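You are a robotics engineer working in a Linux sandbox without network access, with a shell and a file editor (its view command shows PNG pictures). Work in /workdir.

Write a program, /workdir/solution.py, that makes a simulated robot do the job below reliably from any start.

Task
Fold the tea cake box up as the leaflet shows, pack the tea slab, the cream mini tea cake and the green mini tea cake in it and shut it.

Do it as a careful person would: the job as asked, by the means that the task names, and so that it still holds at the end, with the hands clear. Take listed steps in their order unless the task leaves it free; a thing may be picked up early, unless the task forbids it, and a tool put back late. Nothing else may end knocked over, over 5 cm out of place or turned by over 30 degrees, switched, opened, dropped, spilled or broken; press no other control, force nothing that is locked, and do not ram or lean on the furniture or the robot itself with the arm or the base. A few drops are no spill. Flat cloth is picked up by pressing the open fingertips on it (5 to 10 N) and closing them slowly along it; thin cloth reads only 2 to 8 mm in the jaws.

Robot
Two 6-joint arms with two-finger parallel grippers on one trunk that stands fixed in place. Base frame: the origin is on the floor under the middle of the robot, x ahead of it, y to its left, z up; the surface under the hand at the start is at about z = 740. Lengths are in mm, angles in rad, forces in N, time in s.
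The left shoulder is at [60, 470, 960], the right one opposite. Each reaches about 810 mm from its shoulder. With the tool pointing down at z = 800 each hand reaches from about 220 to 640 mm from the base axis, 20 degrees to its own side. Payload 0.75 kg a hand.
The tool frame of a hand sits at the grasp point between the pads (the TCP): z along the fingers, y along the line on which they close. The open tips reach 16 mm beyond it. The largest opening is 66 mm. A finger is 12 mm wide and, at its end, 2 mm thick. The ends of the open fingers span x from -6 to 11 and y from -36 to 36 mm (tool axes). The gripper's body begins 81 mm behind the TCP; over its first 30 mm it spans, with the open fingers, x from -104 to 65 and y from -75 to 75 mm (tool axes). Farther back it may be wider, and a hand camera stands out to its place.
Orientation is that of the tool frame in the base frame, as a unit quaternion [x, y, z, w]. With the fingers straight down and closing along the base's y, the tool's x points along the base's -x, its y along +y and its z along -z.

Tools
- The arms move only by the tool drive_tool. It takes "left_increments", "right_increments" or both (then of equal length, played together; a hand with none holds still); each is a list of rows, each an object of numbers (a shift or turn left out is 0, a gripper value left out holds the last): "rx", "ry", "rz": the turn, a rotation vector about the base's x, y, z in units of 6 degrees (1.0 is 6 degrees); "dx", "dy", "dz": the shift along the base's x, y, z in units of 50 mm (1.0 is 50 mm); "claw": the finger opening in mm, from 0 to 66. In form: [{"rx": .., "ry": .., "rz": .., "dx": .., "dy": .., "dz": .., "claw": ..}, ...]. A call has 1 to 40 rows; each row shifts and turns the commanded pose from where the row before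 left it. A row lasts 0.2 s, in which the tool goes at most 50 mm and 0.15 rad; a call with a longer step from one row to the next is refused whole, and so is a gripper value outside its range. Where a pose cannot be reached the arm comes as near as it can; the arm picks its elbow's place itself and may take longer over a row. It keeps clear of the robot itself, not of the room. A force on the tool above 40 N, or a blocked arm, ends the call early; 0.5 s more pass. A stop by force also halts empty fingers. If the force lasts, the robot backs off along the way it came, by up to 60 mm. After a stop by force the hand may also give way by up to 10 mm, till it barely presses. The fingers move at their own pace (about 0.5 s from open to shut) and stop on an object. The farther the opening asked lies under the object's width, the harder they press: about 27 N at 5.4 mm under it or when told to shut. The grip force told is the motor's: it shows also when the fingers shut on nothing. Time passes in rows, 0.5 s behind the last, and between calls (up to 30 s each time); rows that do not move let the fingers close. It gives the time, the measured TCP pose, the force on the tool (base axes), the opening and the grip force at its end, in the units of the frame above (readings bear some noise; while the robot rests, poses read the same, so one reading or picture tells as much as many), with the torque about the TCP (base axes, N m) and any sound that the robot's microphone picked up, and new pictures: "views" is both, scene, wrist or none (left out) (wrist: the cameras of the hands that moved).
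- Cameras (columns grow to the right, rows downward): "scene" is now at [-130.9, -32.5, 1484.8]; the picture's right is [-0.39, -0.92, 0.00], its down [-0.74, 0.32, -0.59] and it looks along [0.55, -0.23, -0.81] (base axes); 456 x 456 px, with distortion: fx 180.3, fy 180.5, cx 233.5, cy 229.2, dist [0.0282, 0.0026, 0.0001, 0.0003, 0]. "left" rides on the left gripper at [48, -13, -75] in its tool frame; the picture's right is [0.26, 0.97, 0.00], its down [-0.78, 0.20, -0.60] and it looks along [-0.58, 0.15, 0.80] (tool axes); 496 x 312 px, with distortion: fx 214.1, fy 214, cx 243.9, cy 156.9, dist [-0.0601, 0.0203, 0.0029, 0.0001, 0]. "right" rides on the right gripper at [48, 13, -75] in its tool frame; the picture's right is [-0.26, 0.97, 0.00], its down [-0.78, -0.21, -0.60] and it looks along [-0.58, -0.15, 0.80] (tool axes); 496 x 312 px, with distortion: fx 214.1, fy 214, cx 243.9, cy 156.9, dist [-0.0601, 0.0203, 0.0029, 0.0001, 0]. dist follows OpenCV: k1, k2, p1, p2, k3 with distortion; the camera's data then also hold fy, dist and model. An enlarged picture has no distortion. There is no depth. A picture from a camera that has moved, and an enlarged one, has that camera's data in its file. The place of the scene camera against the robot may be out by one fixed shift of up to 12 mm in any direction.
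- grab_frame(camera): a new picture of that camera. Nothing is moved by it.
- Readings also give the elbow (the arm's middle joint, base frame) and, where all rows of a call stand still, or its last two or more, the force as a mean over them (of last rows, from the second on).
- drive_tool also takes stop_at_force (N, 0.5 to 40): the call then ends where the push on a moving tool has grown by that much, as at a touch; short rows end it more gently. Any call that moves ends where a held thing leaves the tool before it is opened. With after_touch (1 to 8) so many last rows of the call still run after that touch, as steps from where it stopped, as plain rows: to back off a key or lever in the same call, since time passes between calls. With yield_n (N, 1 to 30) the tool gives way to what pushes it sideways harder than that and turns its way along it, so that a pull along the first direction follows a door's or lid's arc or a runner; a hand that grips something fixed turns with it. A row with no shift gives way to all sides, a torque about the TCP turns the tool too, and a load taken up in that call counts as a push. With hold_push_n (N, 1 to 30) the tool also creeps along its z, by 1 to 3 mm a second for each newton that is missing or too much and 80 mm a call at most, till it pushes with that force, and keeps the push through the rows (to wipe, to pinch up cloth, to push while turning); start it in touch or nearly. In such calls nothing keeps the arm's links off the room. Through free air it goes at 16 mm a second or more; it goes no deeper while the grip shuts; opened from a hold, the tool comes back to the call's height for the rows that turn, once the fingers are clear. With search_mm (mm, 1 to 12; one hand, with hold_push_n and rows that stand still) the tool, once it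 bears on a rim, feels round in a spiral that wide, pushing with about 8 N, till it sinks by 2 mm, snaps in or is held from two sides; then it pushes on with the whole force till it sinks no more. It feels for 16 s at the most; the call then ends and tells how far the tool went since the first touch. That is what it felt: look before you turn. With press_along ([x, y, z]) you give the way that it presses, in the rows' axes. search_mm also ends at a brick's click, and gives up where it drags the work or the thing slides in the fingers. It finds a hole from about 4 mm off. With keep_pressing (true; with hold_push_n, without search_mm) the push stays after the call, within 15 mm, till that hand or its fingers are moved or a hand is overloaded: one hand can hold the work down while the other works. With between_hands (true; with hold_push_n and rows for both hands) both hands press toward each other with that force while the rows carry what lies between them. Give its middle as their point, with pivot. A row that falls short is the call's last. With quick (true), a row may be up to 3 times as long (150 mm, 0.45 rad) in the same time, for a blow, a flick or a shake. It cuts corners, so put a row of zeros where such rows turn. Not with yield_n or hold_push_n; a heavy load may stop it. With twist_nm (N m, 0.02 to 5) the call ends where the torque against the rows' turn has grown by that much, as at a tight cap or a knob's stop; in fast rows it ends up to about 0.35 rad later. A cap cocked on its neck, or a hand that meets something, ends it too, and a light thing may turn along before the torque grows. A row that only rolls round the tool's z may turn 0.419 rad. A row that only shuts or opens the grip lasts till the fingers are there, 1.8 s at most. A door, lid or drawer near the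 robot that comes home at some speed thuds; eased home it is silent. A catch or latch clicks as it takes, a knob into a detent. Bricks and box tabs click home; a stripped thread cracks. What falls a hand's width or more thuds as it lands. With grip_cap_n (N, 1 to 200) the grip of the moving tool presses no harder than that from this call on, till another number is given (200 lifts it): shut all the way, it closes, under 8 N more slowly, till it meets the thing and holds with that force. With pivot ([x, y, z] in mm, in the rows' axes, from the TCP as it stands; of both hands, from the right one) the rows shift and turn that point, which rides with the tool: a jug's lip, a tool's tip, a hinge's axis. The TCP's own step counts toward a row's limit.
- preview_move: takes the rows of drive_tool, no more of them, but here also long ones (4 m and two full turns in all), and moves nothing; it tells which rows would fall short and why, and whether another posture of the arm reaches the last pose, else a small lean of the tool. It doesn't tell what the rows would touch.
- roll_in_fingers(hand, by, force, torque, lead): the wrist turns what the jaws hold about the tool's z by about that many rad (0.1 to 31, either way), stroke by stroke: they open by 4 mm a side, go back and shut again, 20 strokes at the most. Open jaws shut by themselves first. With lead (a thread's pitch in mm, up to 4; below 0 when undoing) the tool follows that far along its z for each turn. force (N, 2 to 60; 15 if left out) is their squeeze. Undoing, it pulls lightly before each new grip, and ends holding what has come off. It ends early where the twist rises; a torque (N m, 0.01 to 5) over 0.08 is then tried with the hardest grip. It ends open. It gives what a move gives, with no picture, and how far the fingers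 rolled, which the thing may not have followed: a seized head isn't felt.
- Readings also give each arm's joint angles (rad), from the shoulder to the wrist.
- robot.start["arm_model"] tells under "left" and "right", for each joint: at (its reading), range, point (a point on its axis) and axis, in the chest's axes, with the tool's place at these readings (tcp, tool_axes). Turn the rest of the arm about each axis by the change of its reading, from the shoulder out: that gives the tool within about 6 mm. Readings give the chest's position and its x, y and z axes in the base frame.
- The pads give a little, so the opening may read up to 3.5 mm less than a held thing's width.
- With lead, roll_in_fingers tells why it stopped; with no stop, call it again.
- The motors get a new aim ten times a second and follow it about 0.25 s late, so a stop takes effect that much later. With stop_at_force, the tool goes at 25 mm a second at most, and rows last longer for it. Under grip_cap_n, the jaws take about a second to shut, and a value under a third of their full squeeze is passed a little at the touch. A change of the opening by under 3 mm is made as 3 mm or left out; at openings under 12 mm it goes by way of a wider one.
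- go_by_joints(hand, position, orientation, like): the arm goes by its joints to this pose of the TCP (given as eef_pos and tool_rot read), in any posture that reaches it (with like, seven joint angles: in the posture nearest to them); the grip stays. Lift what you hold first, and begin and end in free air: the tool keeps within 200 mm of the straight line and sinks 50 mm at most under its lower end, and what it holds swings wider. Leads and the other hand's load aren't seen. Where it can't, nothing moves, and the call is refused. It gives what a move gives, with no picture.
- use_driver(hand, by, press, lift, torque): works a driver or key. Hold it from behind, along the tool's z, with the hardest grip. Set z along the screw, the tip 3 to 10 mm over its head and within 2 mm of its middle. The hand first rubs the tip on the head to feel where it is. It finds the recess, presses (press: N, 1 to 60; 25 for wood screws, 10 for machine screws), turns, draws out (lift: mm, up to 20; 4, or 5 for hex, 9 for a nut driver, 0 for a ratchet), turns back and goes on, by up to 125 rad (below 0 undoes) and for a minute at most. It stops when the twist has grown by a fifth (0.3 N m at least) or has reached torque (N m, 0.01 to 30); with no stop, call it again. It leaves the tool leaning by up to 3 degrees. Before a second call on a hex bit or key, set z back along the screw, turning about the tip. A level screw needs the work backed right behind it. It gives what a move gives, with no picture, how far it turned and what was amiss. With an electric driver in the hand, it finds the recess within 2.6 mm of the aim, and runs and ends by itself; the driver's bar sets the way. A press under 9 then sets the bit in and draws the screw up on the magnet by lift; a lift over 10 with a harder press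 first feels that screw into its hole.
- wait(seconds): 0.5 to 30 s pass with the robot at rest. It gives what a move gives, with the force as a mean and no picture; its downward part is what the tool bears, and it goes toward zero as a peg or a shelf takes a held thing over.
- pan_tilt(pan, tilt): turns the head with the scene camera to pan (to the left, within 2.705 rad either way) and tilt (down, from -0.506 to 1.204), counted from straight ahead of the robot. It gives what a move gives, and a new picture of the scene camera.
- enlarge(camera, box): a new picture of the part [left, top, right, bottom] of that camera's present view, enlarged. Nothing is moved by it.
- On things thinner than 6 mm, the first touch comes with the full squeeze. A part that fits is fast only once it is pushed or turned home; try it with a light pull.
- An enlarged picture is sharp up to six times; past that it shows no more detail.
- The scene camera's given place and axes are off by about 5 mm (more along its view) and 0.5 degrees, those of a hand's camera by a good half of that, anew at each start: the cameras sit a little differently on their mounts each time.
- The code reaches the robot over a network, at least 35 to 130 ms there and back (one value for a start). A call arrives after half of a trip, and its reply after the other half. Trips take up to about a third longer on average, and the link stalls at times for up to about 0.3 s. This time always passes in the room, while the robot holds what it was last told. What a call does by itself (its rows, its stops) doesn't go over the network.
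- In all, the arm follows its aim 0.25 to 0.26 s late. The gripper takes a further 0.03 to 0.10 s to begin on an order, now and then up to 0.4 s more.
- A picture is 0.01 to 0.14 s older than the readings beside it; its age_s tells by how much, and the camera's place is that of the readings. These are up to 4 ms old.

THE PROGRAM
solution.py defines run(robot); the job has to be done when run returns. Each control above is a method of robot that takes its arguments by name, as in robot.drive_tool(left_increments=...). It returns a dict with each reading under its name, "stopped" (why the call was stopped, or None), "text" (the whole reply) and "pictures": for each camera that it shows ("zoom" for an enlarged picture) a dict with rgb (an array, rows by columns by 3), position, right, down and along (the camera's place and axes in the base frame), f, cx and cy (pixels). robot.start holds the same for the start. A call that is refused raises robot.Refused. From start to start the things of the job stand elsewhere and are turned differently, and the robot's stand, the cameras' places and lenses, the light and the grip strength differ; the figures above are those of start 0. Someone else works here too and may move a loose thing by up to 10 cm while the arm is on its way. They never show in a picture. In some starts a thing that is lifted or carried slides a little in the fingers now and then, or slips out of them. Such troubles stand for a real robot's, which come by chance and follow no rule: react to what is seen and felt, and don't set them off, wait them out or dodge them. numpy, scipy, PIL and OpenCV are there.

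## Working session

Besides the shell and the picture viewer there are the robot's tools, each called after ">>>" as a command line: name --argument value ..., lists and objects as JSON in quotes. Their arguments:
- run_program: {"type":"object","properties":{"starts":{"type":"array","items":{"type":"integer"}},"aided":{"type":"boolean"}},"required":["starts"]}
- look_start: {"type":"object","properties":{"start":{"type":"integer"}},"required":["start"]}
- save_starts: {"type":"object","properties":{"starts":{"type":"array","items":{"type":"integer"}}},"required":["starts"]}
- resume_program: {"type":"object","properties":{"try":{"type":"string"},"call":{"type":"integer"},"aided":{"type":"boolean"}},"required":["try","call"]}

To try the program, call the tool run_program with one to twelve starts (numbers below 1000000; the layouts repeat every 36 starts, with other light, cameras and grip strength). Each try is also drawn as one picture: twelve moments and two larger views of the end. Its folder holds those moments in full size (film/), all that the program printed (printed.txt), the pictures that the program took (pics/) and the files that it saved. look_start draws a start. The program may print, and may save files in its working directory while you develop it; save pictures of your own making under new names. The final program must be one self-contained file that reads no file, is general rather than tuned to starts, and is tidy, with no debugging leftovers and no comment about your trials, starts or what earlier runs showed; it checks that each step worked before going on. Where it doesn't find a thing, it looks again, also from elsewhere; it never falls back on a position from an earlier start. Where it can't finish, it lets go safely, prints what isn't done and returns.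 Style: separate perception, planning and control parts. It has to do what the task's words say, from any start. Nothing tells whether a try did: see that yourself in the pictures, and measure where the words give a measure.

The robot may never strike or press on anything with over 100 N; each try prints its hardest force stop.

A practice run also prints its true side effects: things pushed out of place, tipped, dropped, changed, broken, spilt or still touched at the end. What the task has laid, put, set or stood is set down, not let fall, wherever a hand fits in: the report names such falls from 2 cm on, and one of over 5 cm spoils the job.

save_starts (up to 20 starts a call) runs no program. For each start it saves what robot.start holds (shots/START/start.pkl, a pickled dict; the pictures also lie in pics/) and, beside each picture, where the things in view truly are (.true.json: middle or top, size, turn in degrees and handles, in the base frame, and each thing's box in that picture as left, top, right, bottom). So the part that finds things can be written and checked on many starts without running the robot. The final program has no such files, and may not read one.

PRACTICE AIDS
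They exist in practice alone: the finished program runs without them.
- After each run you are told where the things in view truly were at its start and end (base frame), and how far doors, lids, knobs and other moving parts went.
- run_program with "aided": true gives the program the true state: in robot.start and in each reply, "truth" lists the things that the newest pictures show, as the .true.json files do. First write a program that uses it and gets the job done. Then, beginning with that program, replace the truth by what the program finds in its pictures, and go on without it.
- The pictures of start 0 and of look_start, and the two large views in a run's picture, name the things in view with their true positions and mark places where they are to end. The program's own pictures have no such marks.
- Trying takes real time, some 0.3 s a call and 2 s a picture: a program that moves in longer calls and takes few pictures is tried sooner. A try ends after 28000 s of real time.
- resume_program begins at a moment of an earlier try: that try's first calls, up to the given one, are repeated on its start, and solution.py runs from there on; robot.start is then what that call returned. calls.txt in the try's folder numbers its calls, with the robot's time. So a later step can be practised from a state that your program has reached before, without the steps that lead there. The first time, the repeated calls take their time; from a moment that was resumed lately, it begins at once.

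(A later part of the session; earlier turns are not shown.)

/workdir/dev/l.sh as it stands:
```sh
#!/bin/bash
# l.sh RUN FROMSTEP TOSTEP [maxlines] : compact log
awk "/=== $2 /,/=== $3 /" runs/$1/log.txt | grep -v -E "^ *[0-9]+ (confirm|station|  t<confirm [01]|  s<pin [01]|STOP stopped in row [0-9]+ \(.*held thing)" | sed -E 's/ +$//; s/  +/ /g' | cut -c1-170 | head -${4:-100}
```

```bash
cd /workdir && dev/l.sh 067_start7 1 2 45; dev/l.sh 067_start4 14 15 24
```

```text
 39 === 1 fold the far side wall t=98
 42 transfer green cake [ 471.6 -235.8 -0. 740.1] 5 facing 105 lean 20 -> [ 478. -307. 0. 740.] facing 105 lean 20 3.4s
 43 poise_over R[196,-443,87] e[-1,2,3] F[-5,-5,0] o66
 44 carry R[196,-444,47] e[-1,1,3] F[1,1,2] o66
 45 green cake right 1.00/48 [ 471.4 -235.3 0.1 740.5] shift [-0.2 0.5 0.1 0.4] true [ 472. -234. 750.] 89.0
 48 grip R[195,-444,13] e[-1,1,3] F[0,0,3] o66
 49 grip R[194,-445,10] e[-2,0,1] F[0,0,3] o55
 50 carry R[233,-506,38] e[0,0,1] F[6,4,-3] o55
 51 green cake right 0.43/18 [ 473.6 -308.8 -0. 766. ] shift [-4.2 -1.7 -0. -2.8] true [ 477. -307. 778.] 89.0
 55 set_down R[232,-504,82] e[-1,1,-2] F[0,0,-3] o63
 58 t<look 0.99/366 [488.2 250.2 -25.8] err [ 0.2 -0.8 0.2]
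 59 transfer tea slab [ 593.2 -129.2 -53.2 739.2] 5 facing -53 lean 12 -> [ 538. -407. 0. 740.] facing -0 lean 0 0.2s
 60 poise_over R[257,-295,85] e[-2,1,1] F[-12,-7,-1] o66
 61 carry R[258,-295,45] e[-1,1,2] F[2,1,3] o66
 62 tea slab right 1.02/67 [ 593.5 -128.9 -53.7 739.1] shift [ 0.3 0.3 -0.4 -0.1] true [ 592. -128. 750.] 126.0
 65 grip R[258,-296,10] e[-1,0,2] F[0,0,6] o66
 66 grip R[258,-296,9] e[-1,0,0] F[-2,0,4] o49
 68 carry R[329,-569,29] e[-2,2,-8] F[7,1,-4] o0
 68 TROUBLE the tea slab slipped out of the fingers
 69 let_go L[-210,67,251] e[-3,0,1] F[1,-1,0] o66 R[329,-569,29] e[-2,1,-8] F[9,1,-2] o0
 70 let_go L[-210,67,251] e[-3,0,1] F[0,1,0] o66 R[330,-569,29] e[-1,2,-8] F[3,1,0] o66
 75 t<look 0.99/367 [488.2 250.3 -25.8] err [ 0.2 -0.7 0.2]
 76 transfer tea slab [ 591.1 -130.5 -52.9 739.1] 5 facing -53 lean 12 -> [ 538. -407. 0. 740.] facing -0 lean 0 0.2s
 77 poise_over R[257,-295,89] e[-1,3,5] F[-11,-7,1] o66
 78 carry R[257,-296,47] e[-1,3,4] F[0,0,2] o66
 79 tea slab right 1.01/69 [ 591.7 -130.8 -53.3 738.7] shift [ 0.7 -0.3 -0.4 -0.4] true [ 590. -129. 750.] 127.0
 83 grip R[259,-298,11] e[0,1,3] F[0,0,7] o66
 84 grip R[258,-299,9] e[0,-1,1] F[-9,-6,7] o49
 86 carry R[328,-569,28] e[-2,2,-9] F[8,0,-2] o0
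 86 TROUBLE the tea slab slipped out of the fingers
 87 let_go L[-206,66,249] e[1,-2,-1] F[-4,0,-2] o66 R[328,-570,28] e[-3,1,-9] F[7,1,-3] o0
 88 let_go L[-206,66,249] e[1,-1,-1] F[-2,0,-2] o66 R[328,-569,28] e[-2,1,-9] F[1,0,0] o66
 93 t<look 0.99/368 [488.2 250.3 -25.8] err [ 0.2 -0.7 0.2]
 94 transfer tea slab [ 589.6 -132.6 -52.4 739.2] 5 facing -52 lean 12 -> [ 538. -407. 0. 740.] facing -0 lean 0 0.3s
 95 poise_over R[257,-299,88] e[-1,1,4] F[-10,-6,0] o66
 96 carry R[258,-299,48] e[0,2,5] F[1,2,3] o66
 97 tea slab right 1.00/66 [ 590. -132.2 -52.8 739.1] shift [ 0.3 0.5 -0.4 -0. ] true [ 589. -131. 750.] 127.0
101 grip R[258,-300,11] e[1,0,2] F[-2,0,5] o66
102 grip R[258,-299,8] e[0,1,0] F[0,0,5] o49
104 carry R[327,-569,30] e[-4,2,-7] F[8,1,-3] o0
104 TROUBLE the tea slab slipped out of the fingers
105 let_go L[-204,67,250] e[3,0,0] F[2,1,1] o66 R[327,-569,30] e[-4,1,-7] F[8,2,-2] o0
106 let_go L[-204,67,250] e[3,0,0] F[1,0,1] o66 R[328,-569,30] e[-3,2,-7] F[2,1,-1] o66
111 t<look 0.99/368 [488.2 250.3 -25.8] err [ 0.2 -0.7 0.2]
112 transfer tea slab [ 589.9 -132.3 -52.3 739.2] 5 facing -52 lean 12 -> [ 538. -407. 0. 740.] facing -0 lean 0 0.3s
347 === 14 pack the cream cake t=842
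348 transfer cream cake [ 339.6 -454.9 0.1 740.2] 1 facing -60 lean 28 -> [438.1 69.9 -0.9 742.8] facing -105 lean 28 0.4s
348 transfer cream cake [ 339.6 -454.9 0.1 740.2] 1 facing -60 lean 28 -> [438.1 69.9 -0.9 742.8] facing -105 lean 28 0.4s
349 poise_over R[-54,-507,83] e[-1,0,-1] F[1,0,1] o66
350 carry R[-55,-507,42] e[-2,0,-2] F[0,0,2] o66
351 cream cake right FAIL 0.35/17 [ 338. -453.6 0.4 740. ] shift [-1.6 1.2 0.3 -0.3] true [ 348. -457. 750.] 10.0
351 TROUBLE the cream cake has moved
352 let_go L[-78,349,250] e[-2,2,0] F[1,-1,-1] o0 R[-55,-507,42] e[-3,0,-2] F[0,1,1] o66
353 let_go R[-55,-507,42] e[-3,0,-2] F[-1,1,2] o66
356 t<look 1.00/508 [400.3 51.4 -0.9] err [-6.7 0.4 0.1]
358 transfer cream cake [ 339.6 -454.9 -0.1 740.3] 1 facing -60 lean 28 -> [438.1 69.8 -0.9 742.8] facing -105 lean 28 0.4s
358 transfer cream cake [ 339.6 -454.9 -0.1 740.3] 1 facing -60 lean 28 -> [438.1 69.8 -0.9 742.8] facing -105 lean 28 0.4s
359 poise_over R[-54,-508,82] e[-2,0,-2] F[1,0,2] o66
360 carry R[-55,-508,42] e[-2,-1,-2] F[1,0,2] o66
361 cream cake right FAIL 0.35/17 [ 338.2 -453.8 0.3 740. ] shift [-1.5 1.2 0.4 -0.3] true [ 348. -457. 750.] 10.0
361 TROUBLE the cream cake has moved
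362 let_go L[-78,349,250] e[-2,2,0] F[1,0,0] o0 R[-55,-508,41] e[-2,-1,-3] F[1,0,3] o66
363 let_go R[-55,-508,41] e[-2,-1,-3] F[0,0,2] o66
366 t<look 1.00/508 [400.3 51.4 -0.9] err [-6.7 0.4 0.1]
368 transfer cream cake [ 339.5 -454.9 -0.3 740.2] 1 facing -60 lean 28 -> [438.1 69.8 -0.9 742.8] facing -105 lean 28 0.4s
368 transfer cream cake [ 339.5 -454.9 -0.3 740.2] 1 facing -60 lean 28 -> [438.1 69.8 -0.9 742.8] facing -105 lean 28 0.4s
369 poise_over R[-53,-508,82] e[0,-1,-2] F[2,1,3] o66
370 carry R[-53,-508,43] e[0,-1,-1] F[1,0,1] o66
371 cream cake right FAIL 0.35/17 [ 341.4 -453. -0.2 740. ] shift [ 1.8 2. 0.2 -0.2] true [ 348. -457. 750.] 10.0
```

```bash
cd /workdir && ls runs/067_start4/o35*; ls runs/067_start7/o0[56]*; cat dev/m.py; python3 dev/m.py 2 0.8 runs/067_start4/o351_tea.jpg runs/067_start7/o062_tea.jpg runs/067_start7/o051_tea.jpg runs/067_start4/o348_tea.jpg
```

```text
runs/067_start4/o351_tea.jpg
runs/067_start4/o356_scene.jpg
runs/067_start4/o357_tea.jpg
runs/067_start4/o358_tea.jpg
runs/067_start7/o051_tea.jpg
runs/067_start7/o058_scene.jpg
runs/067_start7/o059_tea.jpg
runs/067_start7/o062_tea.jpg
#!/usr/bin/env python3
import sys, cv2, numpy as np
# m.py cols scale files...
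cols=int(sys.argv[1]); sc=float(sys.argv[2]); fs=sys.argv[3:]
ims=[]
for f in fs:
    im=cv2.imread(f)
    if im is None: continue
    if sc!=1: im=cv2.resize(im,None,fx=sc,fy=sc,interpolation=cv2.INTER_CUBIC if sc>1 else cv2.INTER_AREA)
    cv2.putText(im,'/'.join(f.split('/')[-1:])[:-4],(3,12),0,0.45,(0,255,255),1,cv2.LINE_AA)
    ims.append(im)
h=max(i.shape[0] for i in ims); w=max(i.shape[1] for i in ims)
rows=(len(ims)+cols-1)//cols
out=np.zeros((rows*h,cols*w,3),np.uint8)
for k,i in enumerate(ims): out[k//cols*h:k//cols*h+i.shape[0],k%cols*w:k%cols*w+i.shape[1]]=i
cv2.imwrite('/tmp/a.png',out); print(out.shape)
(1460, 1588, 3)
```

View /tmp/a.png

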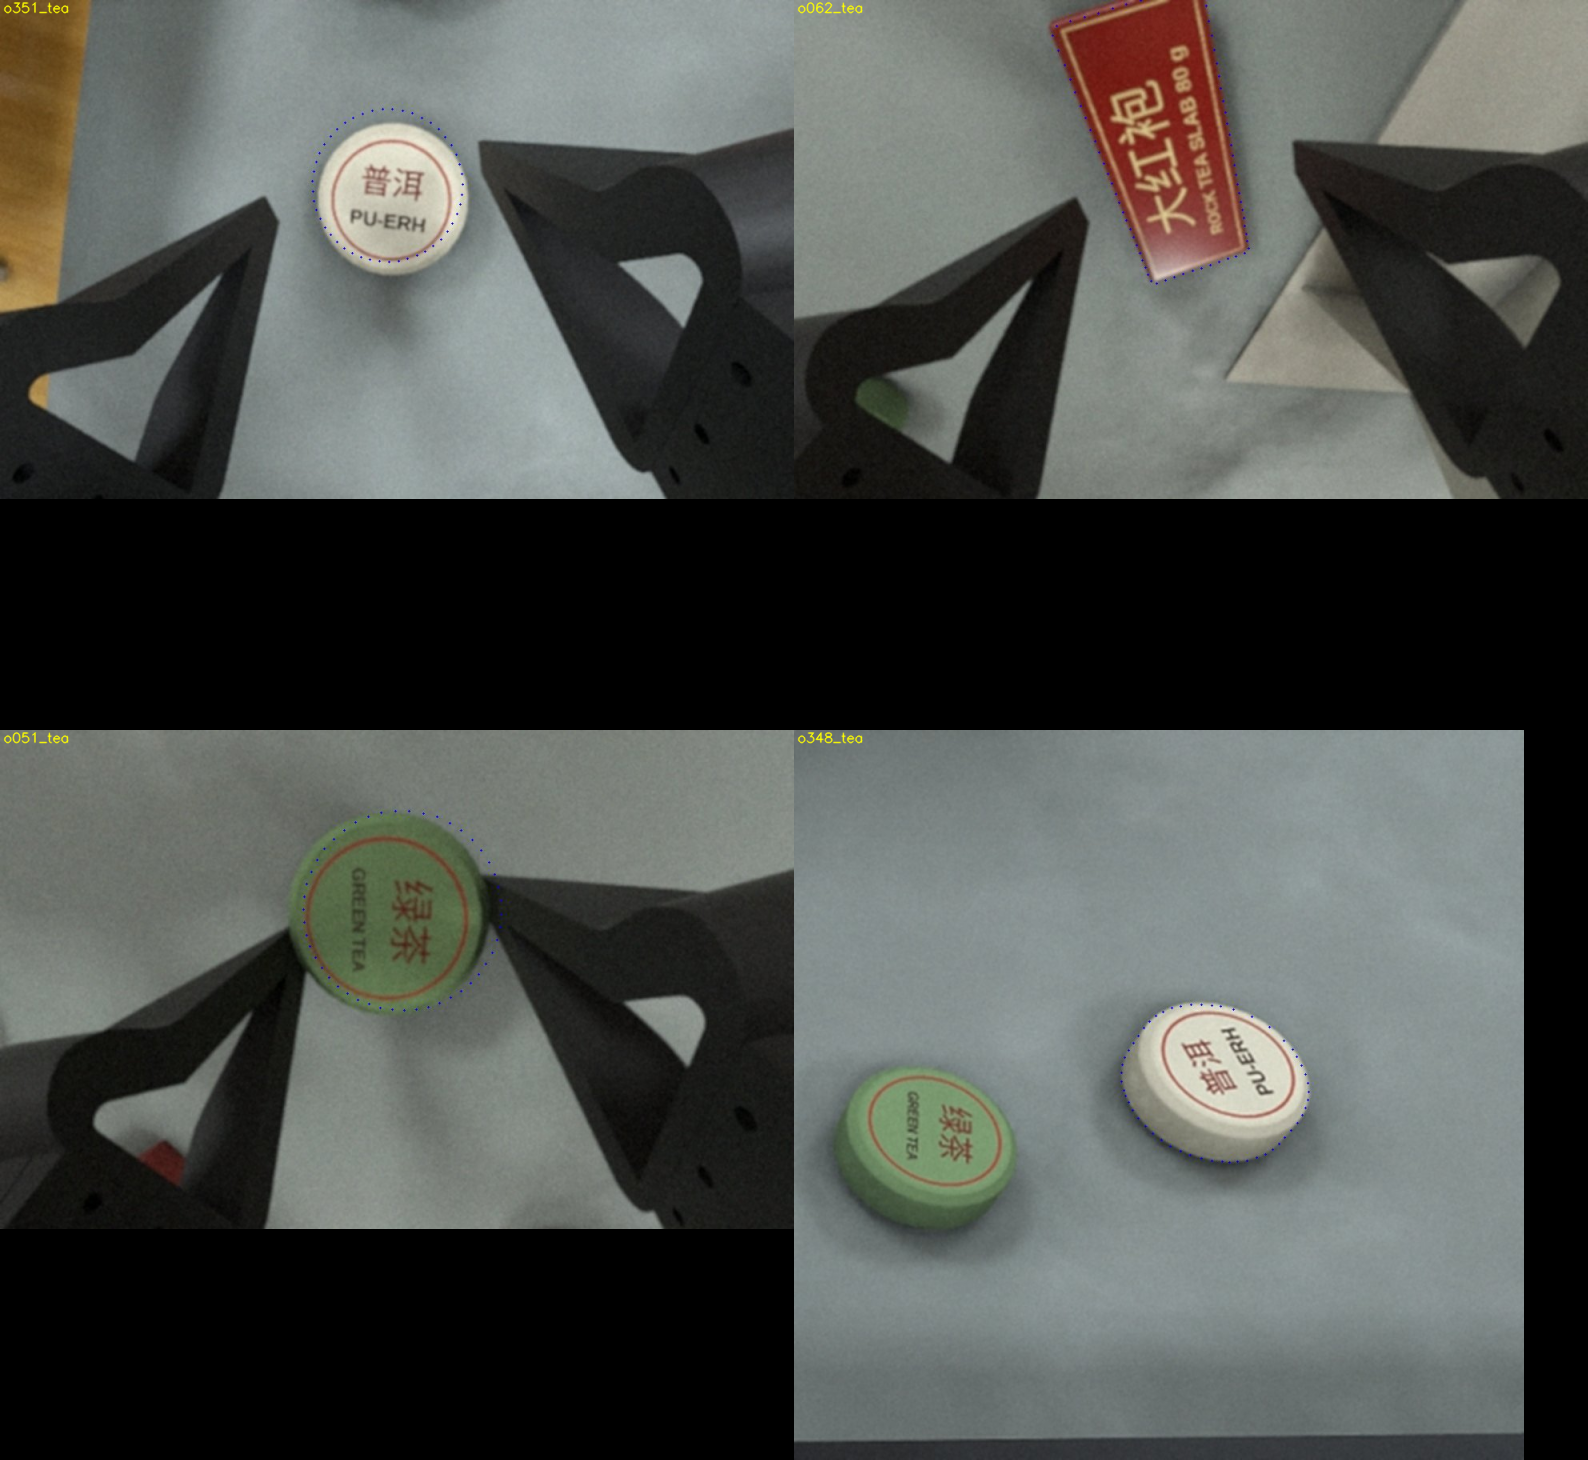

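```bash
cd /workdir && for s in 0 2 3 4 6 7 9 10 11 44; do echo "--- $s: $(grep -E -A2 'right .*shift' runs/067_start$s/log.txt | awk '/ right /{n=$2} /grip R/{o[++k]=$0} END{}' ; awk '/ right .*shift/{n=$2} /grip R/ && n{ for(i=1;i<=NF;i++) if($i ~ /^o[0-9]+$/) last=$i} /carry R/ && last && n {for(i=1;i<=NF;i++) if($i ~ /^o[0-9]+$/ && $i!="o66") printf "%s:%s>%s ", n, last, $i; last=""}' runs/067_start$s/log.txt)"; done; dev/l.sh 067_start0 14 15 34 | cut -c1-150; grep -n "grip_cap" runs/067_start7/calls.txt | head -3 | cut -c1-300
```

```text
--- 0: tea:o46>o46 tea:o46>o46 cream:o55>o0 cream:o55>o0 cream:o55>o55 green:o55>o55 
--- 2: tea:o46>o46 cream:o56>o56 
--- 3: tea:o46>o46 green:o55>o55 
--- 4: cream:o55>o55 tea:o46>o46 
--- 6: green:o55>o55 tea:o46>o46 cream:o55>o55 
--- 7: green:o55>o55 tea:o49>o0 tea:o49>o0 tea:o49>o0 tea:o49>o0 tea:o49>o0 tea:o49>o0 tea:o49>o0 tea:o49>o0 tea:o49>o0 tea:o49>o48 cream:o55>o8 cream:o55>o55 
--- 9: tea:o48>o0 tea:o48>o48 cream:o55>o55 green:o55>o55 tea:o46>o46 cream:o55>o55 green:o55>o55 
--- 10: green:o56>o56 cream:o55>o55 tea:o46>o46 tea:o46>o46 cream:o56>o56 green:o55>o55 
--- 11: tea:o46>o46 cream:o55>o55 tea:o46>o46 cream:o55>o55 green:o55>o55 
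--- 44: tea:o46>o46 green:o55>o55 tea:o46>o46 cream:o55>o55 cream:o55>o55 cream:o55>o55 cream:o55>o55 cream:o55>o55 
366 === 14 pack the cream cake t=893
367 transfer cream cake [ 326.2 -303.3 2.3 740.3] 1 facing -75 lean 20 -> [435.4 69. -0.4 742.8] facing -105 lean 20 0.4s
367 transfer cream cake [ 326.2 -303.3 2.3 740.3] 1 facing -75 lean 20 -> [435.4 69. -0.4 742.8] facing -105 lean 20 0.4s
368 poise_over R[-69,-355,79] e[0,-1,-5] F[1,0,2] o66
369 carry R[-71,-355,39] e[-2,-1,-5] F[1,0,3] o66
370 cream cake right 1.00/48 [ 326.6 -304.2 2.4 741.2] shift [ 0.4 -0.9 0.1 0.8] true [ 328. -299. 750.] 177.0
374 grip R[-68,-355,9] e[1,0,-1] F[-2,-1,2] o66
375 grip R[-67,-355,8] e[2,0,-2] F[-1,0,1] o55
377 carry R[37,20,81] e[-1,1,3] F[-6,-10,1] o0
377 TROUBLE the cream cake slipped out of the fingers
378 let_go L[-74,351,251] e[-4,2,1] F[-1,0,0] o0 R[38,21,81] e[0,2,3] F[-7,-10,1] o0
379 let_go L[-74,351,250] e[-4,2,0] F[0,1,-1] o66 R[38,21,79] e[1,2,1] F[4,4,1] o66
384 t<look 0.99/503 [397.8 50.2 -0.4] err [ 4.8 -6.8 -0.4]
386 transfer cream cake [ 327.5 -303.6 2.8 740.3] 1 facing -75 lean 20 -> [435.4 68.9 -0.4 742.8] facing -105 lean 20 0.4s
386 transfer cream cake [ 327.5 -303.6 2.8 740.3] 1 facing -75 lean 20 -> [435.4 68.9 -0.4 742.8] facing -105 lean 20 0.4s
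387 poise_over R[-69,-355,84] e[-1,-1,0] F[1,0,2] o66
388 carry R[-70,-354,45] e[-2,0,0] F[1,1,2] o66
389 cream cake right 1.00/48 [ 327.7 -304.1 2.8 741.2] shift [ 0.2 -0.5 0. 1. ] true [ 329. -299. 750.] 175.0
393 grip R[-72,-357,11] e[-4,-2,0] F[0,0,3] o66
394 grip R[-71,-356,10] e[-4,-1,0] F[1,1,3] o55
396 carry R[35,20,80] e[-2,1,2] F[-7,-9,2] o0
396 TROUBLE the cream cake slipped out of the fingers
397 let_go L[-69,347,249] e[1,-2,-1] F[-3,0,-1] o66 R[36,20,80] e[-2,1,2] F[-7,-10,1] o0
398 let_go L[-69,347,249] e[1,-2,-1] F[-2,0,-1] o66 R[36,20,80] e[-2,1,2] F[-8,-9,1] o66
403 t<look 0.99/503 [397.8 50.2 -0.4] err [ 4.8 -6.8 -0.4]
404 cream cake scene 0.91/51 [ 323.5 -304.9 2.8 740.2] shift [-4.2 -0.8 0. 0.2] true [ 325. -300. 750.] 173.0
405 transfer cream cake [ 323.4 -304.9 2.7 740.3] 1 facing -75 lean 20 -> [435.4 68.9 -0.4 742.8] facing -105 lean 20 0.4s
405 transfer cream cake [ 323.4 -304.9 2.7 740.3] 1 facing -75 lean 20 -> [435.4 68.9 -0.4 742.8] facing -105 lean 20 0.4s
406 poise_over R[-73,-355,85] e[-1,1,1] F[2,0,2] o66
407 carry R[-74,-354,44] e[-2,1,0] F[2,1,3] o66
408 cream cake right 1.00/48 [ 323.9 -305.5 2.9 741.1] shift [ 0.4 -0.7 0.2 0.8] true [ 325. -300. 750.] 173.0
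411 grip R[-72,-356,10] e[0,0,0] F[-3,0,3] o66
412 grip R[-70,-356,10] e[1,0,0] F[-2,-1,3] o55
413 carry R[37,19,82] e[-1,0,4] F[-7,-9,0] o55
```

```bash
cd /workdir && ls runs/067_start10 | grep -v -E "^o[0-9]|^snap" ; ls runs/067_start10/pics | wc -l; ls runs/067_start10/pics | tail -30 | tr '\n' ' '; tail -5 runs/067_start10/calls.txt | cut -c1-200; ls runs/067_start10/o4*tea* | tr '\n' ' '; dev/l.sh 067_start10 13 16 60 | grep -E "cake|slab" | cut -c1-150
```

```text
calls.txt
film
film.png
log.txt
pics
printed.txt
solution.py
340
483_zoom.json 483_zoom.png 485_right.json 485_right.png 500_left.json 500_left.png 501_right.json 501_right.png 503_zoom.json 503_zoom.png 504_zoom.json 504_zoom.png 505_zoom.json 505_zoom.png 506_scene.json 506_scene.png 507_zoom.json 507_zoom.png 508_zoom.json 508_zoom.png 509_scene.json 509_scene.png 510_scene.json 510_scene.png 511_zoom.json 511_zoom.png 512_zoom.json 512_zoom.png 513_scene.json 513_scene.png 462 1086.8 s enlarge
463 1087.9 s enlarge
464 1094.4 s pan_tilt
465 1095.6 s drive_tool
466 1097.0 s drive_tool
runs/067_start10/o402_tea.jpg runs/067_start10/o408_tea.jpg runs/067_start10/o415_tea.jpg runs/067_start10/o416_tea.jpg runs/067_start10/o419_tea.jpg runs/067_start10/o425_tea.jpg runs/067_start10/o433_tea.jpg 370 === 13 pack the tea slab t=878
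372 cream cake scene 0.80/43 [ 458.5 -357.8 -2. 740.1] shift [-0.4 -0.1 0.1 0.1] true [ 459. -355. 750.] 90.0
380 transfer tea slab [ 338.6 -408. -0.2 739.3] 1 facing -0 lean 12 -> [403.7 17.1 -0.6 742.8] facing 179 lean 12 0.4s
380 transfer tea slab [ 338.6 -408. -0.2 739.3] 1 facing -0 lean 12 -> [403.7 17.1 -0.6 742.8] facing 179 lean 12 0.3s
383 tea slab right 1.00/72 [ 338.9 -408.1 -0. 738.8] shift [ 0.4 -0.1 0.2 -0.5] true [ 339. -405. 750.] -180.0
390 tea slab right 0.94/58 [400.2 17.6 -0.7 806.4] shift [-0.9 1.1 -0.1 -5.6] true [399. 20. 821.] 0.0
398 === 14 pack the cream cake t=938
399 transfer cream cake [ 458.2 -358.3 -2.1 740.1] 1 facing -105 lean 28 -> [433.8 71.9 -0.6 742.8] facing -105 lean 28 0.4s
399 transfer cream cake [ 458.2 -358.3 -2.1 740.1] 1 facing -105 lean 28 -> [433.8 71.9 -0.6 742.8] facing -105 lean 28 0.4s
402 cream cake right 1.00/48 [ 459.7 -359.1 -2.2 741.6] shift [ 1.6 -0.8 -0.1 1.5] true [ 459. -355. 750.] 90.0
408 cream cake right 1.00/39 [432.5 74.4 -0.5 811.6] shift [1.2 1.9 0. 1. ] true [431. 78. 820.] 89.0
415 === 15 pack the green cake t=969
416 transfer green cake [ 370.5 -306.8 -1.1 740.2] 1 facing 120 lean 20 -> [358.9 72.6 -0.6 742.8] facing 120 lean 20 0.6s
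416 transfer green cake [ 370.5 -306.8 -1.1 740.2] 1 facing 120 lean 20 -> [358.9 72.6 -0.6 742.8] facing 120 lean 20 0.5s
419 green cake right 1.00/49 [ 370.5 -307.3 -1.7 739.9] shift [-0.1 -0.4 -0.6 -0.2] true [ 371. -303. 750.] -134.0
425 green cake right 0.88/30 [356.8 74.8 -0.6 807.4] shift [-1.1 3.7 -0. -1.1] true [357. 76. 822.] -134.0
433 green cake scene 0.63/33 [356.4 67.3 -0.8 742.6] shift [-2.4 -5.3 -0.2 -0.2] true [357. 71. 753.] -134.0
```

```bash
cd /workdir && python3 - <<'EOF'
import cv2
ims=[]
for f in ('067_start10/o415_tea','067_start10/o433_tea','067_start10/o425_tea','067_start10/o408_tea'):
    im=cv2.imread(f'runs/{f}.jpg'); 
    h,w=im.shape[:2]
    if h>700: im=im[h//2-260:h//2+260, w//2-300:w//2+300]
    else: im=cv2.resize(im,(600,378))
    cv2.imwrite('/tmp/'+f.split('/')[1]+'.png',im)
EOF
python3 dev/m.py 2 1 /tmp/o415_tea.png /tmp/o433_tea.png /tmp/o425_tea.png /tmp/o408_tea.png; cat runs/067_start10/pics/485_right.json | tr -d ' \n' | cut -c1-700; echo; grep -E "^4(2[0-9]|3[0-9]) " runs/067_start10/calls.txt | tr '\n' ';'
```

```text
(1040, 1200, 3)
{"position":[350.0,-256.4,904.9],"right":[0.2583,0.845,0.4683],"down":[0.7737,-0.4712,0.4235],"along":[0.5785,0.2529,-0.7754],"f":214.1,"cx":243.9,"cy":156.9,"fy":214.0,"dist":[-0.0601,0.0203,0.0029,0.0001,0],"model":"radial","age_s":0.017}

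420 981.1 s drive_tool;421 982.0 s drive_tool;422 983.4 s drive_tool;423 986.2 s drive_tool;424 992.0 s drive_tool;425 992.1 s grab_frame;426 993.1 s drive_tool;427 994.1 s drive_tool;428 995.1 s drive_tool;429 1000.5 s drive_tool;430 1001.5 s drive_tool;431 1008.6 s drive_tool;432 1008.6 s enlarge;433 1009.2 s enlarge;434 1014.3 s drive_tool;435 1014.3 s enlarge;436 1017.7 s drive_tool;437 1017.7 s grab_frame;438 1020.2 s drive_tool;439 1022.8 s drive_tool;
```

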